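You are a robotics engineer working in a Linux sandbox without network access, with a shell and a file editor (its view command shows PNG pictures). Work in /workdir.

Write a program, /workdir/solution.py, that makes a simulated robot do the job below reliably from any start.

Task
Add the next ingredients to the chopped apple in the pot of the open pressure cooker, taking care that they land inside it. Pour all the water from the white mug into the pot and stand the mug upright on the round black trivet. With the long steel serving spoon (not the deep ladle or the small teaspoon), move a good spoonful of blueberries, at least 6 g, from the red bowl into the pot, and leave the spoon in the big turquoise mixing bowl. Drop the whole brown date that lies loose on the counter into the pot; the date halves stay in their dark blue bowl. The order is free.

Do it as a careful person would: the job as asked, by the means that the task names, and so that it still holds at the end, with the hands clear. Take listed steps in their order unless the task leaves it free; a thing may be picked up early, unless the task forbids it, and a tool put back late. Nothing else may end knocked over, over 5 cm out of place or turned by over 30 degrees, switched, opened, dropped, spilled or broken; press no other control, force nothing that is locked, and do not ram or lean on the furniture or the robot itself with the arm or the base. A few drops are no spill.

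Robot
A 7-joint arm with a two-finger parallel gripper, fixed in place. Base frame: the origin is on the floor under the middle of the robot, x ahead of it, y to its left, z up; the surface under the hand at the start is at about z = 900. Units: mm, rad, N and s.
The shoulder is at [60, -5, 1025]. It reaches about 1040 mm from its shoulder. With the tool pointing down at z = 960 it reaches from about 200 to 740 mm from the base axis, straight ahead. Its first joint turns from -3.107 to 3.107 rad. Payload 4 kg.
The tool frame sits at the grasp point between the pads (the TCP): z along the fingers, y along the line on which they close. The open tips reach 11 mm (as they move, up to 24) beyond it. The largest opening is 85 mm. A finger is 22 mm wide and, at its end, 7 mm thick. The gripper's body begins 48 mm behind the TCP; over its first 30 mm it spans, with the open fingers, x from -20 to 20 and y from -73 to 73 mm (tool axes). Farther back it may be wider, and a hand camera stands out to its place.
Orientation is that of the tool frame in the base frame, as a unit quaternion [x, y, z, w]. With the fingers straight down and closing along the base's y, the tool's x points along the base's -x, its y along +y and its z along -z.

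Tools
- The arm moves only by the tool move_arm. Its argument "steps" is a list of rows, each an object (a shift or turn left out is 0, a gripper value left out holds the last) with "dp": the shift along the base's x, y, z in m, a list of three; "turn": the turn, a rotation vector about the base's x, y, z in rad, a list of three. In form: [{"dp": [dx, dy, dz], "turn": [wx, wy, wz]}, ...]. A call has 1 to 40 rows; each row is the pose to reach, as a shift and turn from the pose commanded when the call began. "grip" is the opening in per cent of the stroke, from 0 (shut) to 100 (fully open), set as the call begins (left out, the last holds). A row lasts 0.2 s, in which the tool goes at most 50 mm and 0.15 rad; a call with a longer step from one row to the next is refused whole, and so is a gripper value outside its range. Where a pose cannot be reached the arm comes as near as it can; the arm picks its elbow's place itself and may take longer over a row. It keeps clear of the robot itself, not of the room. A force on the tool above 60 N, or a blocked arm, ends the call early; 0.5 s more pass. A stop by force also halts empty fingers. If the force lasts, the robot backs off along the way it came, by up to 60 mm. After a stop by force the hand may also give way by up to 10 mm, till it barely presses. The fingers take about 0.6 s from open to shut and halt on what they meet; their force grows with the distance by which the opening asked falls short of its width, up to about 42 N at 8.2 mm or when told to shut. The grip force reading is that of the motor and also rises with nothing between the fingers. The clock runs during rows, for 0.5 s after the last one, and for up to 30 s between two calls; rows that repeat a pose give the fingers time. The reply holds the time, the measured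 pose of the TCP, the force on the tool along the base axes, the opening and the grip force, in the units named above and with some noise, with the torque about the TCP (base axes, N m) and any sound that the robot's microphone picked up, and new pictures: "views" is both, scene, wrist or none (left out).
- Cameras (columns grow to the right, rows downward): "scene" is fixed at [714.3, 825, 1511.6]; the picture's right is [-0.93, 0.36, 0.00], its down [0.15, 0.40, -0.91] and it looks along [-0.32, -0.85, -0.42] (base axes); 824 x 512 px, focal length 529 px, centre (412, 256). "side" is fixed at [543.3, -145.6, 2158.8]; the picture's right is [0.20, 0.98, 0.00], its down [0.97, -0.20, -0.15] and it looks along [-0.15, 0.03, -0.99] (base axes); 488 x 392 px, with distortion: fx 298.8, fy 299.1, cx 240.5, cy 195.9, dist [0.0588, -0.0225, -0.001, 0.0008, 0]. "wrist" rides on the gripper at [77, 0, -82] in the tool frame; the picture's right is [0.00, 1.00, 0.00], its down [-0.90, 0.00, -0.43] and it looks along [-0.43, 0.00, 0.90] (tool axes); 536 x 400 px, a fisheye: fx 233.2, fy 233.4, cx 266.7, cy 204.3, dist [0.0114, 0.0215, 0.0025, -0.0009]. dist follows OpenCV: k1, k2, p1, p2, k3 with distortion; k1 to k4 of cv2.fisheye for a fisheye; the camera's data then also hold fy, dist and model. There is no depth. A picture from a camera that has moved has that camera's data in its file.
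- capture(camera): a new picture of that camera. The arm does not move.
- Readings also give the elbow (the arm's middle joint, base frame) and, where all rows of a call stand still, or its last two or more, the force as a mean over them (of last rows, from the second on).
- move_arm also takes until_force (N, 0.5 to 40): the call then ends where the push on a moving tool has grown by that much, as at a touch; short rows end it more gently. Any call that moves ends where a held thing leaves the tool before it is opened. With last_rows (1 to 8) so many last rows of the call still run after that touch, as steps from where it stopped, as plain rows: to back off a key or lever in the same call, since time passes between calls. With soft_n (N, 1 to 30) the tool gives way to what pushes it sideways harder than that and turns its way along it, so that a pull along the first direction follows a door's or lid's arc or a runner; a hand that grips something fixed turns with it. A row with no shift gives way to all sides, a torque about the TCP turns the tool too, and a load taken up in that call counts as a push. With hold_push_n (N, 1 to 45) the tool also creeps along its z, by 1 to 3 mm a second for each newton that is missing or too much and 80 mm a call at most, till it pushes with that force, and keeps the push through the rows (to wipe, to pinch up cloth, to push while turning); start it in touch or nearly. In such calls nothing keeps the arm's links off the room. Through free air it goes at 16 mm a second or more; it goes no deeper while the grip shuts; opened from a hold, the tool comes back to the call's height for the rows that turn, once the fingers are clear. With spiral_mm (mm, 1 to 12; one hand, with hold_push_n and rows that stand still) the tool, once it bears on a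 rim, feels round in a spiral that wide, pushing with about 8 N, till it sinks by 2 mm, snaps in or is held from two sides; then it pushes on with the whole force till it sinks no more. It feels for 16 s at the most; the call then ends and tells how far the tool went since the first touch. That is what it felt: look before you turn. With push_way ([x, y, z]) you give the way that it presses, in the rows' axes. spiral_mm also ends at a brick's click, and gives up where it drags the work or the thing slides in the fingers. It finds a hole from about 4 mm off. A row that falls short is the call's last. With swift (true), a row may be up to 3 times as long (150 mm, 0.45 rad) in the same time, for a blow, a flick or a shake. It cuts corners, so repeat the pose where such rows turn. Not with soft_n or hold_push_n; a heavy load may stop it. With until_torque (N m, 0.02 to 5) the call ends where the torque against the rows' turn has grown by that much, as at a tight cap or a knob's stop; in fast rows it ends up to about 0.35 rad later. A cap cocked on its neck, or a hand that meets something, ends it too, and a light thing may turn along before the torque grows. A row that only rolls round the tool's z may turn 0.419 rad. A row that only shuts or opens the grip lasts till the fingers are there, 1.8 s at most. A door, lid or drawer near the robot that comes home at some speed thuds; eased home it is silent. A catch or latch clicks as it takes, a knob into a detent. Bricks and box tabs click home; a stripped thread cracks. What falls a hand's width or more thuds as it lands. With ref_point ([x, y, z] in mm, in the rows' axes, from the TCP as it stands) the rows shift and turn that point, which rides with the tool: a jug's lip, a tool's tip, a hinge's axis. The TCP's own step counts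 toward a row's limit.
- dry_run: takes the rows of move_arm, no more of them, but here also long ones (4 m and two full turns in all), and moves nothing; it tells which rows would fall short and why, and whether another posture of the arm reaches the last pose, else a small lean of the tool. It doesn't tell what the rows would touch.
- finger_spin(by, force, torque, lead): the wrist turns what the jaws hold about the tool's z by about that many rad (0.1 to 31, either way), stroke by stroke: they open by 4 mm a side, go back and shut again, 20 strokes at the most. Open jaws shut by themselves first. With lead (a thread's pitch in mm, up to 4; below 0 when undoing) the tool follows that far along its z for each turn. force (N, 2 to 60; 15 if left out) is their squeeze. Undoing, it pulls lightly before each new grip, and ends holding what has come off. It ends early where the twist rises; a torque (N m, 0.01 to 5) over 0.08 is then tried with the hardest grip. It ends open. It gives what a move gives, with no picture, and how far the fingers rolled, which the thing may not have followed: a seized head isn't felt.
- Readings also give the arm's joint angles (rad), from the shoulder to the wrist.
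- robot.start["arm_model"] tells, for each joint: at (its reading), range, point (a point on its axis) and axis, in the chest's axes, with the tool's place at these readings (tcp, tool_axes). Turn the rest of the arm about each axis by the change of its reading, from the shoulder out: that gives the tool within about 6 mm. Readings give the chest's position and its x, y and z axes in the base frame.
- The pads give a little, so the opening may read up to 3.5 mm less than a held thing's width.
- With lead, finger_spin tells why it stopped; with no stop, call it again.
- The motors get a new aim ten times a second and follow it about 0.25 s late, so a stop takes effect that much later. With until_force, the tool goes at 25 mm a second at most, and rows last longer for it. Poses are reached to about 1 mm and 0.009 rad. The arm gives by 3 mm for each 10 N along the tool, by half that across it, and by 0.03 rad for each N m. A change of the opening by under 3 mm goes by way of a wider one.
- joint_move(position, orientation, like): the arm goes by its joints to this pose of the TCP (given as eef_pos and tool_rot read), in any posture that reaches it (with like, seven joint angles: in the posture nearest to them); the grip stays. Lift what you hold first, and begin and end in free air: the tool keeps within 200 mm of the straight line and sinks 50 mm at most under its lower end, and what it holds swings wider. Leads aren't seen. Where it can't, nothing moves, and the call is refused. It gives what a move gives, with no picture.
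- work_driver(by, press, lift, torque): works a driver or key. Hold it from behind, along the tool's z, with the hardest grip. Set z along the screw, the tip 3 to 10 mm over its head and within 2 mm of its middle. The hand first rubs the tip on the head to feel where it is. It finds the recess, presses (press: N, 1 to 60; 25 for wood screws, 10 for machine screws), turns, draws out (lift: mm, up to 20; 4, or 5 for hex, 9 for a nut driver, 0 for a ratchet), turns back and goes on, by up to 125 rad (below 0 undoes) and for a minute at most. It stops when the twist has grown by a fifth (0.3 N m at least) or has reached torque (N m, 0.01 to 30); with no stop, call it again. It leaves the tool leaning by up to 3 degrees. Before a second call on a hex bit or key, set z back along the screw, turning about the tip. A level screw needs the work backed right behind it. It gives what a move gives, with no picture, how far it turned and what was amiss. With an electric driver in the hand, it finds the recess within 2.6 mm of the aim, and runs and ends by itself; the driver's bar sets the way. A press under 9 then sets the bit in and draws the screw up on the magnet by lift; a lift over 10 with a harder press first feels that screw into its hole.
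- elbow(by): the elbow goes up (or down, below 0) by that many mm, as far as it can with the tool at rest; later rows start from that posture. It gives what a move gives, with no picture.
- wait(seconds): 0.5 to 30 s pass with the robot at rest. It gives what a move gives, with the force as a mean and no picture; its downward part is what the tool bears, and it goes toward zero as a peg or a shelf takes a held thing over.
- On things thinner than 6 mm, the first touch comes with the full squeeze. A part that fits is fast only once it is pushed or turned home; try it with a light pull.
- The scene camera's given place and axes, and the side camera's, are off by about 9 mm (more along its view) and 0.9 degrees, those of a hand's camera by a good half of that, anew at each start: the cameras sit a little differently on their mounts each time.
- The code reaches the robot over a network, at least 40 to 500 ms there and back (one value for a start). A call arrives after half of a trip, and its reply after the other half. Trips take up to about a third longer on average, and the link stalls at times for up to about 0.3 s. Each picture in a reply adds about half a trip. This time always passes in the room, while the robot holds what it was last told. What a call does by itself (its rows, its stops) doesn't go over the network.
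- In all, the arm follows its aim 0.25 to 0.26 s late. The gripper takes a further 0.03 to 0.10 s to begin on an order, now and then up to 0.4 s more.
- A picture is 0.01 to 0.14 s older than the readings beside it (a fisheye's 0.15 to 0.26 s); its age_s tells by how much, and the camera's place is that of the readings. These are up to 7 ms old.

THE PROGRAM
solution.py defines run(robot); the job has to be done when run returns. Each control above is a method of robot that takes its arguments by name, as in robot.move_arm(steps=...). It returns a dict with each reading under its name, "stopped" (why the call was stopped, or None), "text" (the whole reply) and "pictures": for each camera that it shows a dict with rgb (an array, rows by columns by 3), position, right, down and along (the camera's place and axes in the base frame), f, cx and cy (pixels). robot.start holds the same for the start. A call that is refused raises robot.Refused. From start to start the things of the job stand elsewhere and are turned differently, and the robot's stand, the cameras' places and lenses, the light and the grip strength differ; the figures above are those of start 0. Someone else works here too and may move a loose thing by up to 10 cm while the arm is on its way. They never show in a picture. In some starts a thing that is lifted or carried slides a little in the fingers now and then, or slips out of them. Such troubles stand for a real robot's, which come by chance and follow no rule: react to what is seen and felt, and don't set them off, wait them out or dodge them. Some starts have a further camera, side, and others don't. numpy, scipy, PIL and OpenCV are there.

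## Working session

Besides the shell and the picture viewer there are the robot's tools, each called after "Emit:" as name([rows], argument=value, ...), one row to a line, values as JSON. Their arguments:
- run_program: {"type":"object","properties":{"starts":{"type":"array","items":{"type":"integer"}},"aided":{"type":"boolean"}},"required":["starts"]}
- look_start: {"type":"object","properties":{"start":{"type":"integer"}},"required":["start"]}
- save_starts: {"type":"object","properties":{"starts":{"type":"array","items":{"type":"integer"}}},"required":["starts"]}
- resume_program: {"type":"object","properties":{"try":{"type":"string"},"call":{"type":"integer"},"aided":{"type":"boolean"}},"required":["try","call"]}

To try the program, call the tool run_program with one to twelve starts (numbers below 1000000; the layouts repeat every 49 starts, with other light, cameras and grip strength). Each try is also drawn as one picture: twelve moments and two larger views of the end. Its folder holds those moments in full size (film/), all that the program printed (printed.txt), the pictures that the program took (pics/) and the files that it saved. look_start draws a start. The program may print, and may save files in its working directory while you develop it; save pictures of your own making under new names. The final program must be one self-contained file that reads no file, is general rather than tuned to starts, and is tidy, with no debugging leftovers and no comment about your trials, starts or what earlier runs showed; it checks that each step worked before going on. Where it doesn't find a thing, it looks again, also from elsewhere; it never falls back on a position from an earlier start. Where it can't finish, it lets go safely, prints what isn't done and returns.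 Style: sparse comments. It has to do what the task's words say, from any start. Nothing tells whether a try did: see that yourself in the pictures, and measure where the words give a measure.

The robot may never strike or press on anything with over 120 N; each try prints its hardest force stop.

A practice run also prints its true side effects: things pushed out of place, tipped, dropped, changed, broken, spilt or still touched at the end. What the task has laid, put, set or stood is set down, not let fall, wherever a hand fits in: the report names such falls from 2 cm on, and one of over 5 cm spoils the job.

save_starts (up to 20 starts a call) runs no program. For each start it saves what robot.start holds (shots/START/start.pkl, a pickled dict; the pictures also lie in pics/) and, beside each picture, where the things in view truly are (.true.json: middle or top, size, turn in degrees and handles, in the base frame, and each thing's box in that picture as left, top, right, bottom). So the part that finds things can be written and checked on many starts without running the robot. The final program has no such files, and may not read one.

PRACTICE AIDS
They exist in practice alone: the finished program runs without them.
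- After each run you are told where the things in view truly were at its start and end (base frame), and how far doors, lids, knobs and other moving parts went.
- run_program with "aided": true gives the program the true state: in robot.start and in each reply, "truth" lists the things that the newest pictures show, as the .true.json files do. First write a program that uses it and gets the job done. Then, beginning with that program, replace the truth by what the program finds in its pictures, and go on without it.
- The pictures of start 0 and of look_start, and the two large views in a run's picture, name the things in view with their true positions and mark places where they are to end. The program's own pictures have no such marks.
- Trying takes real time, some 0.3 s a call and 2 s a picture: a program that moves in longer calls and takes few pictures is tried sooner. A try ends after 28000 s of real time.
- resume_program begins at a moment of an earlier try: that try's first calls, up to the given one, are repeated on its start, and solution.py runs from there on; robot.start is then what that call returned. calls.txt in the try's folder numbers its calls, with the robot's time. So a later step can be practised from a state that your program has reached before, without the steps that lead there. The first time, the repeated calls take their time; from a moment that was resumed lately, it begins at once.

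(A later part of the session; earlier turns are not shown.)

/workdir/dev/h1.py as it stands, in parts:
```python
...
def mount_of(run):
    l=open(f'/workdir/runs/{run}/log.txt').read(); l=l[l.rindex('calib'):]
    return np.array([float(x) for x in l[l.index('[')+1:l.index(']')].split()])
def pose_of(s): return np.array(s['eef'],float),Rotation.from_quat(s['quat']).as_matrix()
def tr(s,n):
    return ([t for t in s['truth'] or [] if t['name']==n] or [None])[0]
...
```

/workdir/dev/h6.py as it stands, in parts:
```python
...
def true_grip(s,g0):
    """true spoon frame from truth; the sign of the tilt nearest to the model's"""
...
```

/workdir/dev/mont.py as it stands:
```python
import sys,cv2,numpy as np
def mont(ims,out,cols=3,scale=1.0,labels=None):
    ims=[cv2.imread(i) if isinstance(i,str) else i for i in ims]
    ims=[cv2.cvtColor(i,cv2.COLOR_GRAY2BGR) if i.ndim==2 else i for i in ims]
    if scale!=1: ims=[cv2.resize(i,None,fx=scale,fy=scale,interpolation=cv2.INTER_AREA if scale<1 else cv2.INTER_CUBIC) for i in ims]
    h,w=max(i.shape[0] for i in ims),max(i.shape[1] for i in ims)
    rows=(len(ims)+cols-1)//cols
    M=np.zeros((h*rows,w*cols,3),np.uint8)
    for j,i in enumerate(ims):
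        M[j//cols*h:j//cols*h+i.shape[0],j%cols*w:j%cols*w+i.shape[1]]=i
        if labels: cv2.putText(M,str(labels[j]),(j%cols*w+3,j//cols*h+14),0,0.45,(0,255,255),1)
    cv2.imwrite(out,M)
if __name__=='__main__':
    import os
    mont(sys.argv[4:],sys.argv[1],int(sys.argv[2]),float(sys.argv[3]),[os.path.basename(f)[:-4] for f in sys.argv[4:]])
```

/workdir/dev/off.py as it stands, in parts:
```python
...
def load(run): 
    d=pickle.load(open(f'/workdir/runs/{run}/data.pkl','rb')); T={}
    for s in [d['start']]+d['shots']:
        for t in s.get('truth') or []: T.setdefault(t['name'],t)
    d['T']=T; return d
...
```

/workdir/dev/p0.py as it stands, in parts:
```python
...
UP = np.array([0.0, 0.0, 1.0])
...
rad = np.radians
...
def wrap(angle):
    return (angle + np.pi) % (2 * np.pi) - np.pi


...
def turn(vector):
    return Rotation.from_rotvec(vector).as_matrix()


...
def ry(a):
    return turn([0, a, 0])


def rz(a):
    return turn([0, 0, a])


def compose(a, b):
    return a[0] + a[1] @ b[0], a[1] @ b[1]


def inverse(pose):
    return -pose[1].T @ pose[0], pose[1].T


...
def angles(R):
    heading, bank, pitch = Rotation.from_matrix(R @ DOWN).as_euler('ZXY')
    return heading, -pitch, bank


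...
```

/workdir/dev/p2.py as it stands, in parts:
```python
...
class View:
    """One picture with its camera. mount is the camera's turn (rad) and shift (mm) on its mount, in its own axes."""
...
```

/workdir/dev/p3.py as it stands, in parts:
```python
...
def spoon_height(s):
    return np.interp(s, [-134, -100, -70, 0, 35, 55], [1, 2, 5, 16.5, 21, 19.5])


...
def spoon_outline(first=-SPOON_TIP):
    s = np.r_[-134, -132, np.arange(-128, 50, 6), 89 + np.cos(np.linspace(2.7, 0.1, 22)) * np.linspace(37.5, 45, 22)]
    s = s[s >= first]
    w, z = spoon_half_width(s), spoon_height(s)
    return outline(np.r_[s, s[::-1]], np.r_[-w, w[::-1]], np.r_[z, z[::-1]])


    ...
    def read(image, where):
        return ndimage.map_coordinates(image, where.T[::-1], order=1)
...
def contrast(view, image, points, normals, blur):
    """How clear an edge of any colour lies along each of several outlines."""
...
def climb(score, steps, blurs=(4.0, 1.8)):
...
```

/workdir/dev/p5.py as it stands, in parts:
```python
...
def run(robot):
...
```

```bash
cd /workdir; cat dev/h1.py dev/h5.py dev/h6.py dev/look.py dev/zoom.py dev/sh.py dev/lg.sh; ls runs | tail -30; tail -50 solution.py
```

```text
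exec(open('/workdir/dev/off.py').read())
import re
def mount_of(run):
    l=open(f'/workdir/runs/{run}/log.txt').read(); l=l[l.rindex('calib'):]
    return np.array([float(x) for x in l[l.index('[')+1:l.index(']')].split()])
def pose_of(s): return np.array(s['eef'],float),Rotation.from_quat(s['quat']).as_matrix()
def tr(s,n):
    return ([t for t in s['truth'] or [] if t['name']==n] or [None])[0]
if __name__=='__main__':
  ims=[];L=[]
  for run,cs in [('012_start0',[68,71,77,96]),('012_start4',[87,90,101,120])]:
    d=load(run); m=mount_of(run)
    for s in d['shots']:
        if s['call'] in cs:
            v=View(s,m,s['width']); t=tr(s,'serving spoon')
            R=rz(rad(t['yaw']))@ry(rad(t['tilt'])*(1 if s['tag']=='lay' else 0)); p=np.array(t['centre'])-R@[0,0,10.8]
            px=v.project(p+SHAPES['spoon'].edge[0]@R.T)
            im=cv2.resize(bgr(255*(s['rgb']/255.)**0.6),None,fx=3,fy=3,interpolation=cv2.INTER_CUBIC)
            for x,y in (px+0.5)*3-0.5: cv2.circle(im,(int(round(x)),int(round(y))),2,(0,255,0),-1)
            ims.append(np.ascontiguousarray(im[60:760,590:1010])); L.append('%s %d %s'%(run,s['call'],t['tilt']))
  mont(ims,'/workdir/v/a.png',4,1,L)
exec(open('/workdir/dev/h4.py').read().split("\nif __name__")[0])
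def fit(view,load,pose,rims,slides,sat):
    p,R=load.grip; scores=parts(view,load,pose,rims,np.array(slides),sat)
    ways = np.array([np.cross(R[:, 1], UP), UP, R[:, 1]]) @ R
    along, up = slides[:2]
    coarse = np.array(list(product(np.arange(-along, along + 1), np.arange(-up, up + 1, 3), [0], np.arange(-48, 49, 2))))
    sc=scores(coarse, 2.5); start = coarse[sc.argmax()]
    x, score = climb(lambda x, blur: scores((start + x)[None], blur)[0], [2.0] * 4, (2.5, 1.5)); x+=start
    near=(np.abs(coarse)<=[2,0,0,2]).all(1); s0=coarse[near][sc[near].argmax()]
    tilt = ry(x[3] / 100)
    return load._replace(grip=inverse((tilt @ (x[:3] @ ways - p @ R), tilt @ R.T))), score, sc.max()-sc[near].max()
D=[]
for run in sys.argv[2:]:
    d=load(run); m=mount_of(run)
    for s in d['shots']:
        if s.get('load')==sys.argv[1]:
            t=tr(s,{'spoon':'serving spoon'}.get(s['load'],s['load']))
            if t: D.append((run,s,View(s,m,s['width']),t))
def err(l,pose,t):
    p,R=compose(pose,inverse(l.grip)); c=p+R@([19,0,47.5] if l.name=='mug' else [0,0,10.8])
    return np.linalg.norm(np.array(t['centre'])-c), t['tilt']-np.degrees(np.arccos(R[2,2]))
if sys.argv[1]=='mug':
  for name,circ,sat in [('o+i',[(39.3,95),(36.3,95)],.4),('o+f.4',[(39.3,95),(35,6)],.4),('o+f.15',[(39.3,95),(35,6)],.15),('o+i+f.15',[(39.3,95),(36.3,95),(35,6)],.15),('o+f.08',[(39.3,95),(35,6)],.08),('o+i+f.25',[(39.3,95),(36.3,95),(35,6)],.25)]:
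    rims=[np.vstack(z) for z in zip(*[oval(r,r,z,36) for r,z in circ])]; o=[]
    for run,s,v,t in D:
        L=Load('mug',s['grip']); L2,sc,gain=fit(v,L,pose_of(s),rims,(9,18,2,20),sat); o.append((*err(L2,pose_of(s),t),sc,gain))
    o=np.array(o); print(name); print('  e',o[:,0].round(0).astype(int)); print('  t',o[:,1].round(0).astype(int)); print('  s',(o[:,2]*100).astype(int)); print('  g',(o[:,3]*100).astype(int))
  print([round(err(Load('mug',s['grip']),pose_of(s),t)[1]) for _,s,_,t in D])
else:
    for run,s,v,t in D:
        L=Load('spoon',s['grip']); L2,sc,gain=fit(v,L,pose_of(s),RIMS['spoon'],SLIDES['spoon'],0.4)
        print(run,s['call'],s['tag'],'old %.0f %.0f'%err(L,pose_of(s),t),'new %.0f %.0f'%err(L2,pose_of(s),t),'score %.2f gain %.2f'%(sc,gain))
exec(open('/workdir/dev/h1.py').read().split("if __name__")[0])
def true_grip(s,g0):
    """true spoon frame from truth; the sign of the tilt nearest to the model's"""
    t=tr(s,'serving spoon'); pose=pose_of(s)
    if not t: return None
    p,R=compose(pose,inverse(g0)); 
    if abs(R[2,1])>0.2: return None
    m=-np.arcsin(R[2,0]); h=np.arctan2(R[1,0],R[0,0])
    out=[]
    for sg in (1,-1):
        Q=rz(h)@ry(sg*rad(t['tilt'])); out.append((abs(sg*rad(t['tilt'])-m),(np.array(t['centre'])-Q@[0,0,10.8],Q)))
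    return compose(inverse(min(out,key=lambda o:o[0])[1]),pose)
if __name__=='__main__':
  for run in sys.argv[1:]:
    d=load(run); print(run)
    for s in d['shots']:
        if s.get('load')=='spoon':
            g=true_grip(s,s.get('fit',s['grip'])); r=d['log'][s['call']-2][3]
            if g: print('%3d %-13s t%3.0f true s%5.1f z%5.1f lean%5.1f | est s%5.1f z%5.1f lean%5.1f  w%s f%s pitch%3.0f'%(s['call'],s['tag'],r.get('time_s',0),g[0][0],g[0][2],np.degrees(angles(g[1])[1]),*np.array(s.get('fit',s['grip'])[0])[[0,2]],np.degrees(angles(s.get('fit',s['grip'])[1])[1]),s['width'],r.get('finger_force'),np.degrees(angles(g[1])[1]-angles(pose_of(s)[1])[1])))
# look.py out run... : berries after scoop, spoon after tip, mug at end of pour, last picture
import sys,pickle; sys.path.insert(0,'/workdir/dev')
from mont import mont
import numpy as np, cv2
ims=[];L=[]
for r in sys.argv[2:]:
    S=pickle.load(open(f'/workdir/runs/{r}/data.pkl','rb'))['shots']
    def last(tag,k=-1):
        c=[s for s in S if s['tag']==tag]; return c[k] if c else S[0]
    pre=[s for s in S if s['tag']=='near pot' and s.get('load')=='spoon'] or [S[0]]
    for s,(y,x,n) in [(last('drop'),(50,160,220)),(pre[-1],(30,187,160)),(last('tip'),(10,157,220)),(last('lay'),(0,117,300)),(last('pour'),(150,157,220)),(last('stand'),(80,137,260))]:
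        im=((s['rgb'][y:y+n,x:x+n,::-1]/255.)**0.65*255).astype('u1')
        ims.append(cv2.resize(im,(300,300),interpolation=cv2.INTER_CUBIC)); L.append('%s %d'%(r,s['call']))
mont(ims,'/workdir/v/'+sys.argv[1]+'.png',6,1,L)
# zoom.py out  run:call ...
import sys,pickle; sys.path.insert(0,'/workdir/dev')
from mont import mont
import numpy as np
ims=[];L=[]
for a in sys.argv[2:]:
    run,c=a.split(':'); d=pickle.load(open(f'/workdir/runs/{run}/data.pkl','rb'))
    s=[s for s in d['shots'] if s['call']==int(c)][0]
    ims.append(np.ascontiguousarray(((s['rgb'][30:190,200:335,::-1]/255.)**0.55*255).astype('u1'))); L.append(a)
mont(ims,'/workdir/v/'+sys.argv[1]+'.png',4,3.2,L)
# sh.py run out cols scale call...   (call or a-b)
import sys,pickle; sys.path.insert(0,'/workdir/dev')
from mont import mont
import numpy as np
d=pickle.load(open(f'/workdir/runs/{sys.argv[1]}/data.pkl','rb'))
want=[]
for a in sys.argv[5:]:
    want+=list(range(int(a.split('-')[0]),int(a.split('-')[-1])+1))
S=[s for s in d['shots'] if s['call'] in want]
mont([np.ascontiguousarray(s['rgb'][...,::-1]) for s in S],'/workdir/v/'+sys.argv[2]+'.png',int(sys.argv[3]),float(sys.argv[4]),['%d %s'%(s['call'],s['tag']) for s in S])
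# lg.sh run first last
sed -n "${2:-1},${3:-999}p" /workdir/runs/$1/log.txt | sed -E 's/ move / /; s/, /,/g; s/ q\[[^]]*\]//' | cut -c1-${4:-200}
003_start0
004_start0
004_start14
004_start2
004_start27
004_start31
004_start37
004_start5
004_start6
004_start7
004_start9
005_start10
006_start7
007_start7
008_start0
009_start9
010_start9
011_start9
012_start0
012_start4
013_start4
014_start12
014_start3
014_start6
014_start8
015_start12
016_start12
016_start23
016_start6

    def attempt(self, name, step):
        """Do a step with a thing in the hand, taking it up again if need be; true if the step worked."""
        for _ in range(5):
            try:
                self.room.tried += self.way_in[:1]
                if self.way_in and not self.load:
                    self.arm.grip(GRASPS[name].opening)
                self.back_out()
                if not self.load:
                    self.take(name)
                step()
                return True
            except (Trouble, self.robot.Refused) as trouble:
                print('Trouble:', trouble)
                self.robot.say('TROUBLE', trouble)  # DEV
                self.picture()  # DEV
        return False


def run(robot):
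    robot = Spy(robot)  # DEV
    cook = Cook(robot)
    jobs = {'date': [(cook.drop_date, 'drop the date into the pot')],
            'spoon': [(cook.spoon_berries, 'spoon blueberries into the pot'), (cook.lay_spoon, 'leave the spoon in the mixing bowl')],
            'mug': [(cook.pour_water, 'pour the water into the pot'), (cook.stand_mug, 'stand the mug on the trivet')]}
    try:
        cook.survey()
        for name, steps in 2 * list(jobs.items()):
            while steps and cook.attempt(name, steps[0][0]):
                steps.pop(0)
            if cook.load:
                cook.put_back()
        cook.back_out()
    except (Trouble, robot.Refused) as trouble:
        print('Trouble:', trouble)
    finally: robot.save()  # DEV
    left = [what for steps in jobs.values() for _, what in steps]
    print('Not done: ' + '; '.join(left) if left else 'All done.')


def run(robot):
    robot = Spy(robot); c = Cook(robot); base = list(SCOOP)
    try:
        c.survey(); c.attempt('spoon', lambda: None)
        for dz in (7, 4, 2, 0, -2, 0):
            SCOOP[:] = [(x, z + (dz if z < 30 else 0), p) for x, z, p in base]
            robot.say('DZ', dz); c.attempt('spoon', c.scoop); robot.shots[-1]['tag'] = 'count %d' % dz
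            robot.say('WT', c.arm.wait(1)['mean force'])
    finally: robot.save()
```

```bash
cd /workdir; cat dev/off.py; python3 dev/h6.py 016_start23 014_start3 2>&1 | cut -c1-130
```

```text
import sys,pickle,glob,time; sys.path.insert(0,'/workdir/dev')
from mont import mont
import os
for f in ['p0','p1','p2','p3','p4']:
    if os.path.exists(f'/workdir/dev/{f}.py'): exec(compile(open(f'/workdir/dev/{f}.py').read(),f,'exec'))
np.set_printoptions(precision=2,suppress=True,linewidth=170)
def load(run): 
    d=pickle.load(open(f'/workdir/runs/{run}/data.pkl','rb')); T={}
    for s in [d['start']]+d['shots']:
        for t in s.get('truth') or []: T.setdefault(t['name'],t)
    d['T']=T; return d
def bgr(rgb): return np.ascontiguousarray(np.clip(rgb,0,255).astype('u1')[...,::-1])
S4=[0,2,5,6,7,9,14,27,31,37]
016_start23
 51 take spoon    t 98 true s  1.3 z 30.7 lean 19.1 | est s  0.7 z 30.1 lean 19.8  w10.4 f39.0 pitch -1
 56 near red bowl t107 true s -0.3 z 30.9 lean 23.8 | est s -0.6 z 31.1 lean 23.5  w10.1 f39.4 pitch  4
 62 near red bowl t122 true s -1.9 z 30.8 lean 29.5 | est s -2.0 z 31.0 lean 28.7  w10.1 f39.1 pitch  6
 64 near red bowl t124 true s -2.0 z 30.6 lean 31.2 | est s -2.8 z 30.7 lean 30.8  w10.1 f39.3 pitch  2
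 66 near red bowl t126 true s -2.9 z 30.8 lean 32.4 | est s -2.6 z 29.5 lean 31.1  w10.1 f38.7 pitch  2
 68 scoop         t128 true s -1.8 z 30.3 lean 29.2 | est s -3.6 z 29.8 lean 29.6  w10.1 f38.9 pitch 28
 70 scoop         t131 true s -1.0 z 30.9 lean 28.9 | est s -2.8 z 30.7 lean 30.8  w10.1 f38.4 pitch 56
 73 count 7       t138 true s  1.5 z 28.6 lean 30.5 | est s -1.5 z 31.2 lean 31.2  w10.1 f38.6 pitch -7
 77 near red bowl t148 true s  1.4 z 28.9 lean 29.0 | est s  0.6 z 30.7 lean 31.0  w10.1 f38.5 pitch -2
 79 scoop         t151 true s  1.3 z 28.8 lean 31.1 | est s  0.7 z 29.2 lean 32.0  w10.1 f38.4 pitch 30
 81 scoop         t154 true s -0.5 z 28.7 lean 35.7 | est s  0.7 z 29.2 lean 32.0  w10.1 f38.7 pitch 62
 84 count 4       t161 true s  1.4 z 29.4 lean 29.7 | est s  0.9 z 30.1 lean 30.0  w10.1 f39.0 pitch -9
 88 near red bowl t171 true s  0.1 z 28.8 lean 35.1 | est s -0.1 z 29.7 lean 34.3  w10.1 f39.2 pitch  5
 90 near red bowl t173 true s  0.1 z 29.3 lean 36.4 | est s -1.8 z 30.1 lean 35.1  w10.1 f38.9 pitch  2
 92 scoop         t176 true s  0.4 z 29.4 lean 35.1 | est s -1.5 z 29.1 lean 31.7  w10.1 f38.7 pitch 31
 94 scoop         t178 true s  0.7 z 29.1 lean 34.5 | est s -1.5 z 29.1 lean 31.7  w10.1 f38.6 pitch 61
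 97 count 2       t186 true s  2.1 z 28.6 lean 29.6 | est s  0.1 z 28.3 lean 30.9  w10.1 f38.9 pitch -9
102 near red bowl t198 true s  0.8 z 29.0 lean 34.7 | est s  7.3 z 28.4 lean 32.7  w10.1 f38.8 pitch  3
104 near red bowl t200 true s  2.4 z 29.5 lean 29.3 | est s 15.5 z 28.5 lean 30.1  w10.1 f38.2 pitch -3
106 near red bowl t201 true s  3.4 z 28.7 lean 26.2 | est s 12.4 z 30.7 lean 29.9  w10.1 f38.7 pitch -4
108 scoop         t204 true s  0.4 z 29.3 lean 34.3 | est s 15.5 z 27.2 lean 22.8  w10.1 f39.2 pitch 34
110 scoop         t207 true s  1.6 z 28.7 lean 30.7 | est s 15.5 z 27.2 lean 22.8  w10.1 f38.9 pitch 66
113 count 0       t214 true s  4.4 z 27.8 lean 17.9 | est s  4.1 z 27.5 lean 18.5  w10.1 f38.4 pitch-12
123 near red bowl t236 true s  3.4 z 27.7 lean 21.5 | est s  3.2 z 27.2 lean 21.5  w10.1 f39.1 pitch  3
126 near red bowl t238 true s  3.3 z 28.1 lean 23.4 | est s  3.8 z 25.6 lean 22.9  w10.1 f38.5 pitch  2
128 near red bowl t240 true s  4.7 z 27.8 lean 20.8 | est s  7.7 z 24.9 lean 21.0  w10.1 f38.6 pitch -2
131 near red bowl t243 true s  4.6 z 27.0 lean 19.3 | est s 12.5 z 24.6 lean 18.2  w10.1 f39.4 pitch -2
132 near red bowl t  0 true s  4.6 z 27.0 lean 19.3 | est s 12.5 z 24.6 lean 18.2  w10.1 fNone pitch -2
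135 near red bowl t246 true s  3.6 z 28.0 lean 22.1 | est s  6.6 z 23.7 lean 22.4  w10.1 f38.7 pitch  4
138 find red bowl t251 true s  6.5 z 27.3 lean 15.5 | est s  6.6 z 23.7 lean 22.4  w10.1 f38.9 pitch -7
141 find red bowl t256 true s  2.5 z 29.0 lean 30.1 | est s  6.6 z 23.7 lean 22.4  w10.1 f38.4 pitch  8
144 find red bowl t264 true s  6.7 z 27.9 lean 14.6 | est s  6.6 z 23.7 lean 22.4  w10.1 f38.9 pitch -8
147 find red bowl t267 true s  1.9 z 28.3 lean 30.4 | est s  6.6 z 23.7 lean 22.4  w10.1 f38.9 pitch  8
150 find red bowl t271 true s  6.3 z 27.3 lean 15.8 | est s  6.6 z 23.7 lean 22.4  w10.1 f39.6 pitch -7
153 find red bowl t274 true s  2.0 z 28.7 lean 30.1 | est s  6.6 z 23.7 lean 22.4  w10.1 f38.7 pitch  8
156 find red bowl t278 true s  7.0 z 28.0 lean 14.7 | est s  6.6 z 23.7 lean 22.4  w10.1 f38.7 pitch -8
159 find red bowl t284 true s  2.0 z 28.4 lean 30.3 | est s  6.6 z 23.7 lean 22.4  w10.1 f38.8 pitch  8
162 find red bowl t289 true s  6.3 z 27.7 lean 14.5 | est s  6.6 z 23.7 lean 22.4  w10.1 f38.8 pitch -8
165 find red bowl t292 true s  2.0 z 28.6 lean 30.1 | est s  6.6 z 23.7 lean 22.4  w10.1 f38.3 pitch  8
168 find red bowl t297 true s  1.7 z 29.0 lean 30.4 | est s  6.6 z 23.7 lean 22.4  w10.1 f38.8 pitch  8
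171 find red bowl t305 true s  8.2 z 26.7 lean 11.7 | est s  6.6 z 23.7 lean 22.4  w10.1 f38.7 pitch-11
172 find red bowl t  0 true s  8.2 z 26.7 lean 11.7 | est s  6.6 z 23.7 lean 22.4  w10.1 fNone pitch-11
175 near red bowl t313 true s  1.0 z 28.6 lean 34.3 | est s -0.3 z 23.5 lean 36.0  w10.1 f38.9 pitch 12
177 near red bowl t315 true s  2.0 z 29.4 lean 33.0 | est s  0.6 z 25.9 lean 35.6  w10.1 f38.5 pitch -3
179 scoop         t318 true s  1.5 z 29.0 lean 34.3 | est s  0.4 z 22.7 lean 38.1  w10.1 f39.0 pitch 28
181 scoop         t321 true s  1.1 z 29.0 lean 33.9 | est s  0.4 z 22.7 lean 38.1  w10.1 f39.0 pitch 54
184 count -2      t328 true s  0.5 z 28.9 lean 38.8 | est s  4.0 z 23.4 lean 40.6  w10.1 f38.5 pitch -6
188 near red bowl t334 true s  0.3 z 29.8 lean 38.6 | est s  4.1 z 24.1 lean 40.3  w10.1 f38.3 pitch -2
191 find red bowl t340 true s  0.3 z 29.8 lean 38.7 | est s  4.0 z 23.4 lean 40.6  w10.1 f39.3 pitch -2
194 find red bowl t345 true s  0.7 z 28.7 lean 38.8 | est s  4.0 z 23.4 lean 40.6  w10.1 f38.5 pitch -2
197 find red bowl t352 true s -0.2 z 29.8 lean 42.2 | est s  4.0 z 23.4 lean 40.6  w10.1 f38.9 pitch  2
200 find red bowl t356 true s  1.8 z 29.3 lean 36.2 | est s  4.0 z 23.4 lean 40.6  w10.1 f38.7 pitch -5
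203 find red bowl t359 true s -1.2 z 29.8 lean 45.3 | est s  4.0 z 23.4 lean 40.6  w10.1 f38.7 pitch  5
206 find red bowl t363 true s -0.8 z 29.8 lean 45.6 | est s  4.0 z 23.4 lean 40.6  w10.1 f38.9 pitch  5
209 find red bowl t366 true s  2.5 z 29.6 lean 35.8 | est s  4.0 z 23.4 lean 40.6  w10.1 f38.9 pitch -5
212 find red bowl t  0 true s  2.5 z 29.6 lean 35.8 | est s  4.0 z 23.4 lean 40.6  w10.1 fNone pitch -5
215 near red bowl t372 true s -1.1 z 29.5 lean 45.5 | est s  0.3 z 24.2 lean 47.5  w10.1 f38.2 pitch  5
218 find red bowl t379 true s  0.0 z 29.4 lean 44.5 | est s  0.3 z 24.2 lean 47.5  w10.1 f39.1 pitch -3
233 find red bowl t399 true s -2.4 z 29.3 lean 50.3 | est s  0.3 z 24.2 lean 47.5  w10.1 f38.4 pitch  3
236 near red bowl t402 true s -3.0 z 29.7 lean 50.3 | est s -4.6 z 23.5 lean 49.0  w10.1 f38.7 pitch  3
238 near red bowl t404 true s -0.9 z 29.2 lean 45.2 | est s -4.0 z 23.2 lean 49.1  w10.1 f38.6 pitch -4
240 scoop         t407 true s -1.4 z 29.8 lean 45.9 | est s -3.2 z 23.4 lean 52.4  w10.1 f38.3 pitch 27
242 scoop         t409 true s -0.5 z 29.5 lean 45.8 | est s -3.2 z 23.4 lean 52.4  w10.1 f39.2 pitch 51
245 count 0       t417 true s -0.7 z 30.1 lean 45.4 | est s -3.1 z 23.4 lean 49.0  w10.1 f38.5 pitch-14
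014_start3
 73 take spoon    t148 true s -1.1 z 29.6 lean 30.6 | est s -3.2 z 29.2 lean 30.4  w9.7 f37.6 pitch  1
 79 near red bowl t163 true s -1.0 z 29.5 lean 30.7 | est s -2.6 z 29.2 lean 30.6  w9.7 f37.6 pitch  1
 81 scoop         t166 true s -1.2 z 29.6 lean 29.6 | est s -2.0 z 29.7 lean 30.3  w9.7 f37.4 pitch 30
 83 scoop         t169 true s -0.8 z 29.2 lean 29.8 | est s-14.5 z 28.3 lean 34.4  w9.7 f38.1 pitch 58
 86 scoop         t177 true s -1.5 z 29.9 lean 30.6 | est s -2.2 z 28.8 lean 30.9  w9.7 f37.7 pitch-11
 89 near pot      t184 true s -1.5 z 29.7 lean 29.9 | est s -4.0 z 28.8 lean 31.2  w9.7 f38.0 pitch -8
 93 tip           t200 true s -0.8 z 29.6 lean 29.8 | est s -3.8 z 28.4 lean 31.5  w9.7 f37.8 pitch -8
 97 near mixing bowl t209 true s -1.7 z 29.8 lean 34.0 | est s -3.1 z 28.7 lean 34.0  w9.7 f38.3 pitch 18
 99 near mixing bowl t211 true s -2.2 z 30.0 lean 33.8 | est s -3.5 z 28.3 lean 34.2  w9.7 f38.0 pitch 15
101 lay           t214 true s -2.2 z 29.6 lean 34.0 | est s -3.8 z 28.1 lean 34.6  w9.7 f38.3 pitch 33
103 lay           t216 true s -2.0 z 29.4 lean 34.0 | est s -2.3 z 28.9 lean 34.3  w9.7 f38.0 pitch 33
```

```bash
cd /workdir; python3 - <<'E'
import pickle
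out=[]
for r in ['016_start12','016_start6','016_start23']:
    d=pickle.load(open(f'runs/{r}/data.pkl','rb'))
    for s in d['shots']:
        if s['tag'].startswith('count'): out.append(f"{r}:{s['call']}"); print(r,s['call'],s['tag'])
print(' '.join(out))
import subprocess
subprocess.run(['python3','dev/zoom.py','a']+out)
E
```

```text
016_start12 96 count 7
016_start12 110 count 4
016_start12 121 count 2
016_start12 136 count 0
016_start12 198 count -2
016_start12 280 count 0
016_start6 64 count 7
016_start6 96 count 4
016_start6 112 count 2
016_start6 131 count 0
016_start6 142 count -2
016_start6 153 count 0
016_start23 73 count 7
016_start23 84 count 4
016_start23 97 count 2
016_start23 113 count 0
016_start23 184 count -2
016_start23 245 count 0
016_start12:96 016_start12:110 016_start12:121 016_start12:136 016_start12:198 016_start12:280 016_start6:64 016_start6:96 016_start6:112 016_start6:131 016_start6:142 016_start6:153 016_start23:73 016_start23:84 016_start23:97 016_start23:113 016_start23:184 016_start23:245
```

View /workdir/v/a.png

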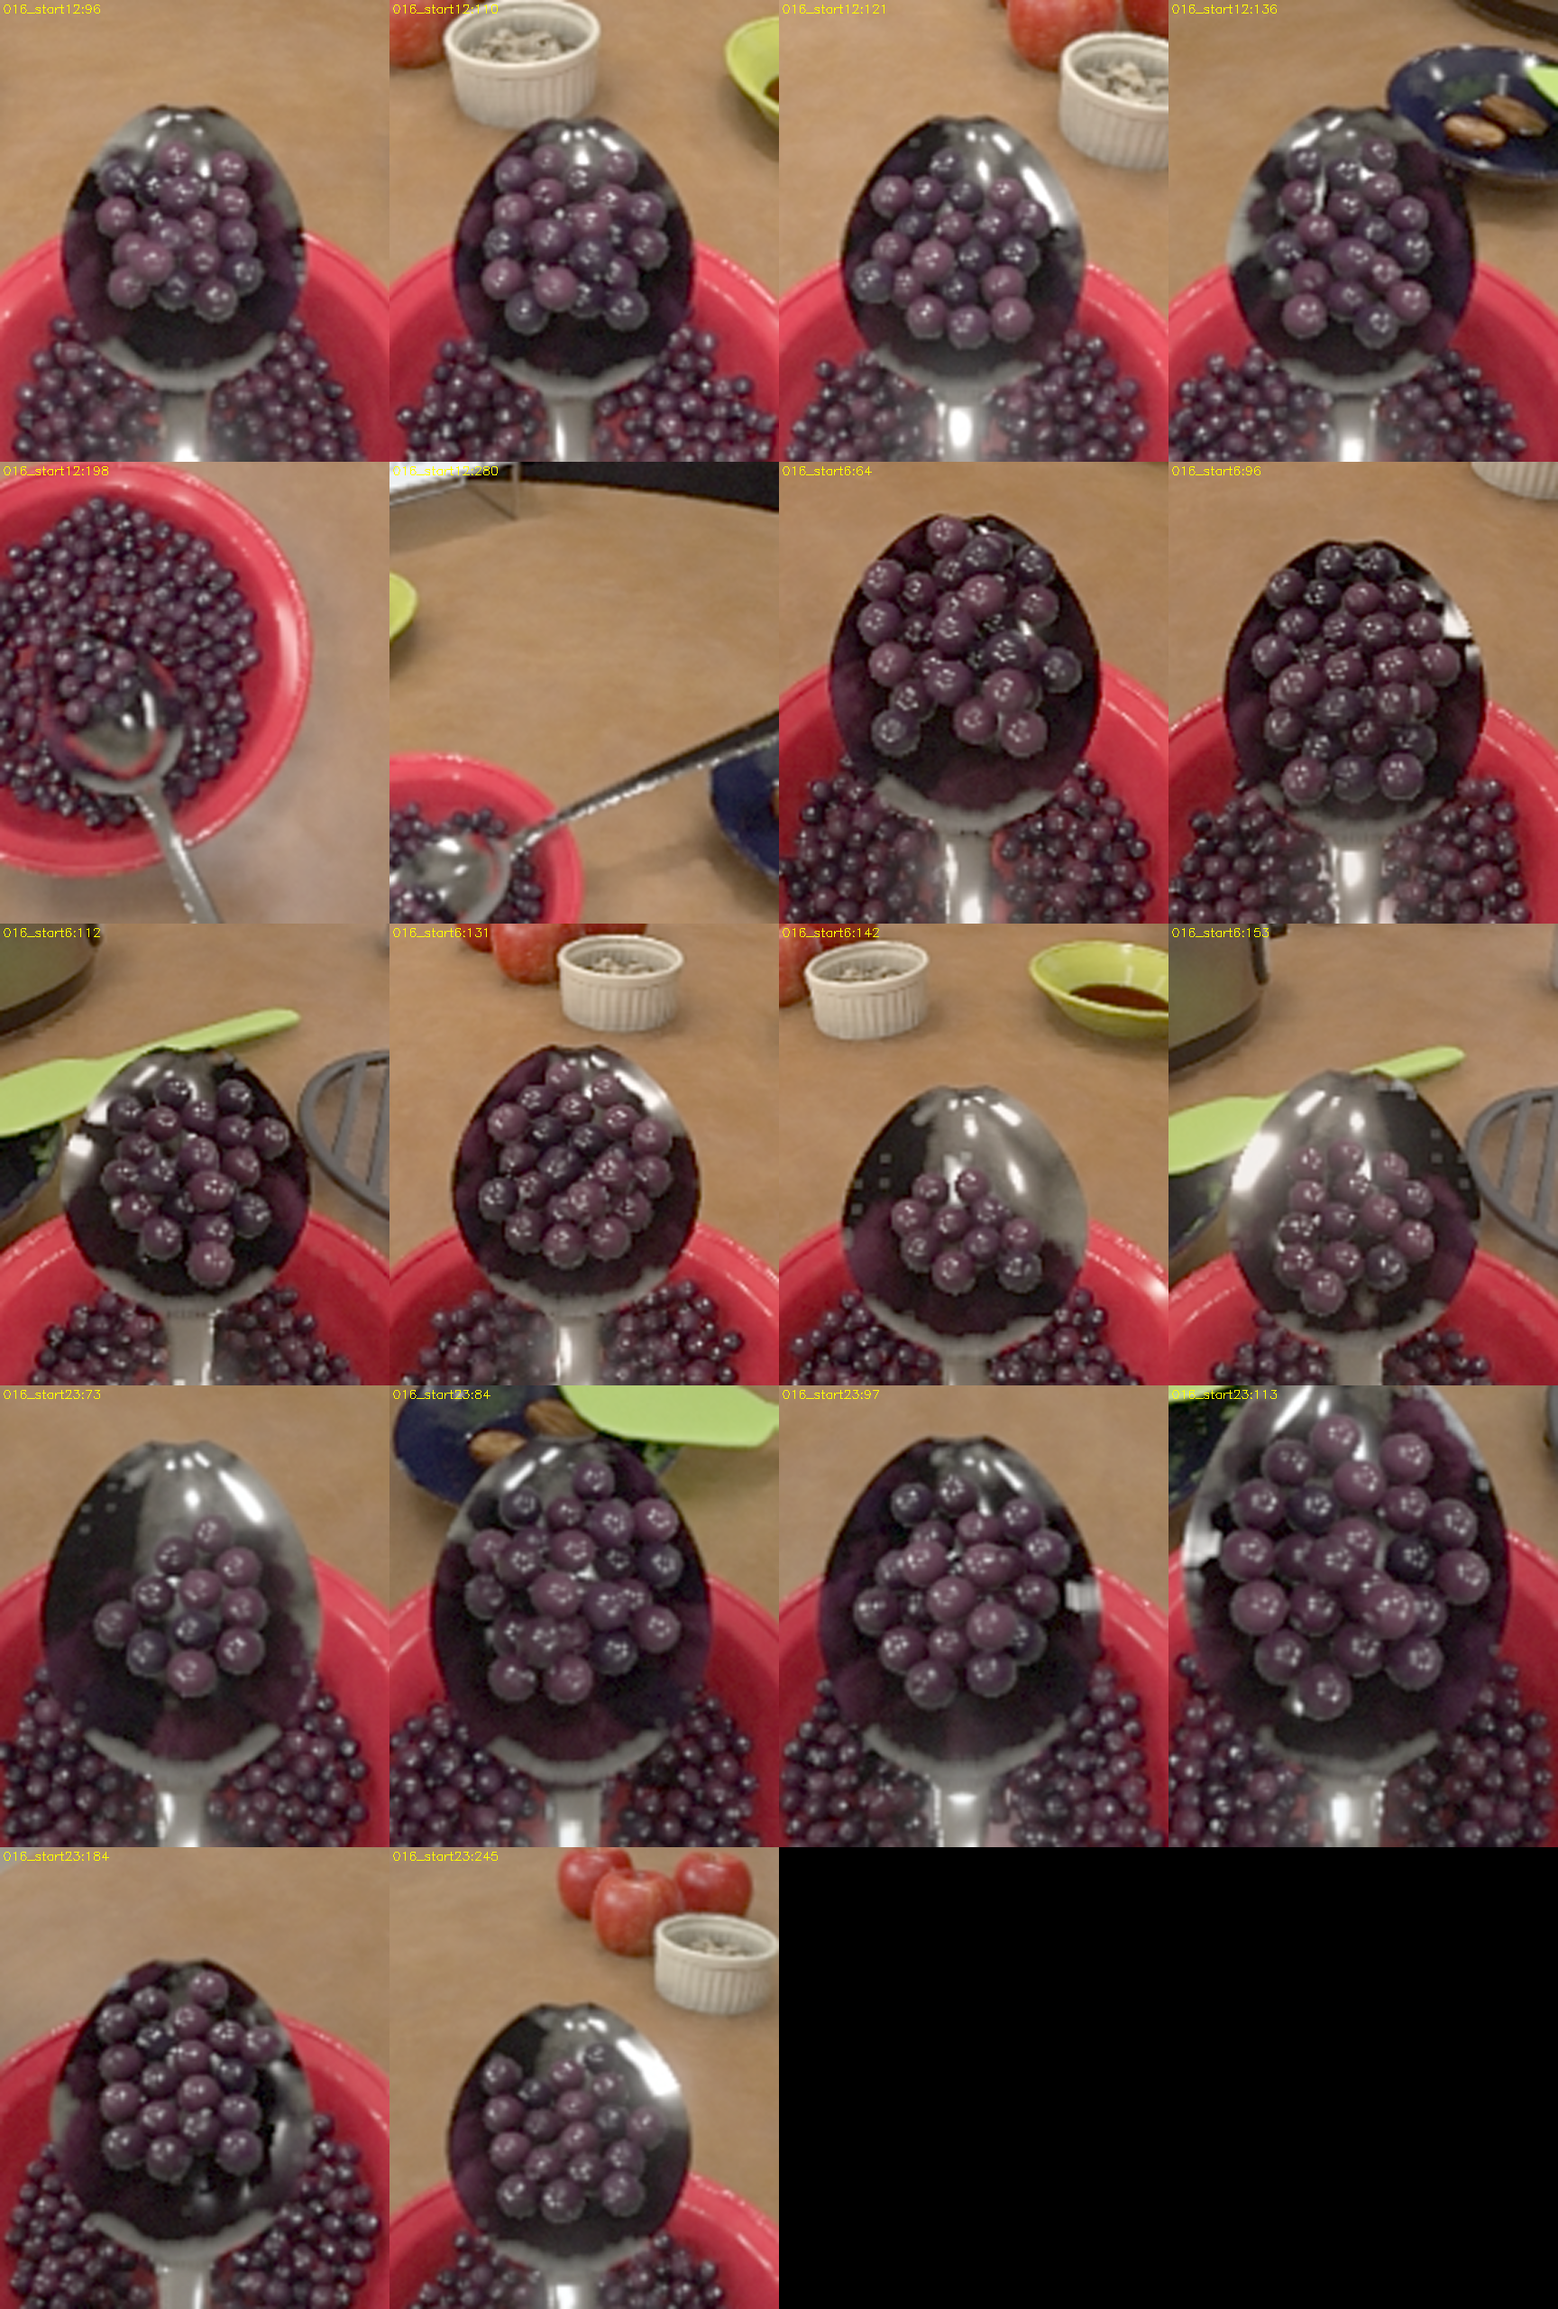

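```bash
cd /workdir; cat > dev/h7.py <<'E'
exec(open('/workdir/dev/h6.py').read().split("\nif __name__")[0])
for run in sys.argv[1:]:
    d=load(run); prev=None
    for s in d['shots']:
        if s.get('load')=='spoon':
            g=true_grip(s,s.get('fit',s['grip']))
            if not g: prev=None; continue
            pose=pose_of(s); h,l,b=angles(pose[1]); lean=np.degrees(angles(g[1])[1])
            if prev:
                dp=(pose[0]-prev[0][0])@rz(h)
                print('%3d %-13s dlean %5.1f  dp %s dh %4.0f dl %4.0f  %s'%(s['call'],s['tag'],lean-prev[1],dp.round(0),np.degrees(wrap(h-angles(prev[0][1])[0])),np.degrees(l-angles(prev[0][1])[1]),''.join(c[0][0] for c in d['log'][prev[2]:s['call']-1])))
            prev=pose,lean,s['call']
E
python3 dev/h7.py 016_start23 | head -52
```

```text
 56 near red bowl dlean   4.7  dp [-101.  457.   51.] dh   46 dl   -0  mjjm
 62 near red bowl dlean   5.7  dp [-111.  -85.    0.] dh  104 dl    4  mjjjm
 64 near red bowl dlean   1.6  dp [-3. -1.  1.] dh    0 dl    6  m
 66 near red bowl dlean   1.3  dp [ 0.  0. -1.] dh   -0 dl    1  m
 68 scoop         dlean  -3.2  dp [-1. -1.  2.] dh    0 dl  -29  m
 70 scoop         dlean  -0.3  dp [ 4.  0. 34.] dh   -0 dl  -28  m
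 73 count 7       dlean   1.6  dp [ -5.  -1. -27.] dh    0 dl   65  mm
 77 near red bowl dlean  -1.5  dp [-116.   91.   -9.] dh -105 dl   -6  wdm
 79 scoop         dlean   2.1  dp [-6.  0.  2.] dh   -0 dl  -30  m
 81 scoop         dlean   4.6  dp [ 7. -1. 30.] dh   -0 dl  -27  m
 84 count 4       dlean  -6.0  dp [ -1.   1. -24.] dh    0 dl   65  mm
 88 near red bowl dlean   5.4  dp [-152.  -62.   -8.] dh  135 dl   -9  wdm
 90 near red bowl dlean   1.3  dp [-1. -1. -1.] dh    1 dl    4  m
 92 scoop         dlean  -1.3  dp [-4. -1.  1.] dh   -0 dl  -30  m
 94 scoop         dlean  -0.6  dp [ 2. -0. 35.] dh    0 dl  -31  m
 97 count 2       dlean  -4.9  dp [ -3.  -0. -27.] dh   -0 dl   65  mm
102 near red bowl dlean   5.1  dp [-178.   24.   -8.] dh -165 dl   -7  wdmm
104 near red bowl dlean  -5.4  dp [ 9.  0. -1.] dh   -0 dl    1  m
106 near red bowl dlean  -3.1  dp [8. 1. 0.] dh   -0 dl   -2  m
108 scoop         dlean   8.1  dp [-8. -1. -7.] dh    0 dl  -30  m
110 scoop         dlean  -3.7  dp [-3.  1. 28.] dh   -0 dl  -36  m
113 count 0       dlean -12.7  dp [  8.   0. -12.] dh    0 dl   65  mm
123 near red bowl dlean   3.5  dp [-160.    3.  -11.] dh -180 dl  -11  wdmjjjjjm
126 near red bowl dlean   1.9  dp [ -2. -23.   2.] dh   15 dl    3  dm
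128 near red bowl dlean  -2.6  dp [-1. -0. -2.] dh    0 dl    1  m
131 near red bowl dlean  -1.5  dp [ 2. 23. -1.] dh  -15 dl   -1  dm
132 near red bowl dlean   0.0  dp [0. 0. 0.] dh    0 dl    0  
135 near red bowl dlean   2.8  dp [-6. 39. -0.] dh  -30 dl   -3  dm
138 find red bowl dlean  -6.5  dp [-146.   75.  139.] dh  -75 dl    4  dm
141 find red bowl dlean  14.5  dp [-21. -84.   0.] dh   30 dl   -0  dm
144 find red bowl dlean -15.5  dp [ 477. -270.  145.] dh -140 dl    1  dm
147 find red bowl dlean  15.8  dp [ 81. 218.  -1.] dh   41 dl   -0  dm
150 find red bowl dlean -14.5  dp [ 79. 219.   1.] dh   40 dl    0  dm
153 find red bowl dlean  14.3  dp [ 80. 218.   0.] dh   40 dl   -1  dm
156 find red bowl dlean -15.5  dp [ 80. 221.  -1.] dh   41 dl    1  dm
159 find red bowl dlean  15.6  dp [ 61. 113.  21.] dh   20 dl   -0  dm
162 find red bowl dlean -15.8  dp [ 190. -329.    0.] dh  -60 dl    0  dm
165 find red bowl dlean  15.6  dp [  88. -243.   -1.] dh  -40 dl   -0  dm
168 find red bowl dlean   0.3  dp [ 137. -291.    1.] dh  -50 dl    0  dm
171 find red bowl dlean -18.7  dp [ -96.  610. -167.] dh   48 dl    0  dm
172 find red bowl dlean   0.0  dp [0. 0. 0.] dh    0 dl    0  
175 near red bowl dlean  22.7  dp [-227.  -82. -140.] dh  150 dl   -0  dm
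177 near red bowl dlean  -1.3  dp [-6. -1. -0.] dh    0 dl   14  m
179 scoop         dlean   1.3  dp [-6. -4.  2.] dh   -0 dl  -30  m
181 scoop         dlean  -0.4  dp [ 1. -1. 34.] dh    0 dl  -26  m
184 count -2      dlean   4.9  dp [  5.  -1. -29.] dh    0 dl   65  mm
188 near red bowl dlean  -0.2  dp [-42.  77.  -7.] dh  -60 dl   -4  wdm
191 find red bowl dlean   0.1  dp [-178.   74.   78.] dh  -60 dl    0  dm
194 find red bowl dlean   0.1  dp [ -27. -110.   -0.] dh   29 dl    0  dm
197 find red bowl dlean   3.4  dp [ 430. -241.  208.] dh -138 dl   -1  dm
200 find red bowl dlean  -6.0  dp [ 81. 217.   1.] dh   40 dl    1  dm
203 find red bowl dlean   9.2  dp [ 79. 220.  -1.] dh   40 dl   -1  dm
```

```bash
cd /workdir; cat > dev/h8.py <<'E'
exec(open('/workdir/dev/h1.py').read().split("if __name__")[0])
def series(name,runs):
    out=[]
    for run in runs:
        d=load(run); m=mount_of(run); first=None
        for s in d['shots']:
            if s.get('load')==name:
                if first is None or s['tag'].startswith('take'): first=s['grip']
                t=tr(s,{'spoon':'serving spoon'}.get(name,name))
                if t: out.append((run,s,View(s,m,s['width']),t,first))
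    return out
def fit(view,name,grip,pose,pivot,slides,outl,sat,w=0.05):
    p,R=grip
    points, normals = (np.vstack(part) for part in zip(*outl))
    axis=(pivot-p)@R
    points, normals = (points - pivot) @ R, normals @ R
    ways = np.array([np.cross(R[:, 1], UP), UP, R[:, 1]]) @ R
    image = np.log(cv2.GaussianBlur(view.rgb, (0, 0), 0.7) + 15) / sat
    def scores(x, blur):
        turns = (pose[1] @ turn(np.outer(x[:, 3] / 100, [0, 1, 0]))).transpose(0, 2, 1)
        moved = pose[0] + pose[1]@axis + (points + (x[:, :3] @ ways)[:, None]) @ turns
        return contrast(view, image, moved, normals @ turns, blur) - w * ((x / slides) ** 2).sum(1)
    along, up = slides[:2]
    coarse = np.array(list(product(np.arange(-along, along + 1,2), np.arange(-up, up + 1, 3), [0], np.arange(-70, 71, 2))))
    start = coarse[scores(coarse, 2.5).argmax()]
    x, score = climb(lambda x, blur: scores((start + x)[None], blur)[0], [2.0] * 4, (2.5, 1.5)); x+=start
    tilt = ry(x[3] / 100)
    return inverse((axis+tilt @ (x[:3] @ ways - pivot @ R), tilt @ R.T)), score, x
def tip_err(g,pose,t):
    p,R=compose(pose,inverse(g)); 
    if abs(R[2,1])>0.2: return np.full(3,np.nan)
    h=np.arctan2(R[1,0],R[0,0]); best=[]
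    for sg in (1,-1):
        Q=rz(h)@ry(sg*rad(t['tilt'])); best.append(((np.array(t['centre'])+Q@[134,0,8.7])-(p+R@[134,0,19.5]))@R)
    return min(best,key=np.linalg.norm)
if __name__=='__main__':
    runs=[r.split('/')[-1] for r in sorted(glob.glob('/workdir/runs/01[4-9]*')+glob.glob('/workdir/runs/02*'))]
    D=series('spoon',runs); print(len(D))
    for slides in [(6,3,2,60),(4,3,2,60),(8,3,2,90)]:
        o=[]
        for run,s,v,t,g in D:
            pv=np.array([g[0][0],0,spoon_height(g[0][0])-2])
            g2,sc,x=fit(v,'spoon',g,pose_of(s),pv,np.array(slides),[spoon_outline(30)],0.4)
            o.append((*tip_err(g2,pose_of(s),t),sc,*x,*tip_err(s.get('fit',s['grip']),pose_of(s),t)))
        o=np.array(o); e=np.linalg.norm(o[:,:3],axis=1); ok=~np.isnan(e)
        print(slides,'mean',np.nanmean(o[:,:3],0),'sd',np.nanstd(o[:,:3],0),'pct',np.percentile(e[ok],[50,90,97,100]),'old',np.percentile(np.linalg.norm(o[ok,8:],axis=1),[50,90,97,100]),'score',np.percentile(o[:,3],[0,3,10,50]))
        for i in np.where((e>6.5)|(o[:,3]<0.7))[0]: print('  ',D[i][0],D[i][1]['call'],D[i][1]['tag'],o[i,:8].round(2),D[i][3]['tilt'])
E
time python3 dev/h8.py
```

```text
Traceback (most recent call last):
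  File "/workdir/dev/h8.py", line 38, in <module>
    D=series('spoon',runs); print(len(D))
  File "/workdir/dev/h8.py", line 5, in series
    d=load(run); m=mount_of(run); first=None
                   ~~~~~~~~^^^^^
  File "<string>", line 4, in mount_of
ValueError: substring not found

real	0m0.483s
user	0m0.588s
sys	0m0.079s
```

```bash
cd /workdir; sed -i "s/d=load(run); m=mount_of(run); first=None/d=load(run); first=None/; s/View(s,m,s\['width'\])/View(s,s['mount'] if 'mount' in s else mount_of(run),s['width'])/" dev/h8.py; time python3 dev/h8.py
```

```text
Traceback (most recent call last):
  File "/workdir/dev/h8.py", line 38, in <module>
    D=series('spoon',runs); print(len(D))
  File "/workdir/dev/h8.py", line 5, in series
    d=load(run); first=None
  File "<string>", line 8, in load
FileNotFoundError: [Errno 2] No such file or directory: '/workdir/runs/015_start12/data.pkl'

real	0m0.868s
user	0m0.870s
sys	0m0.175s
```

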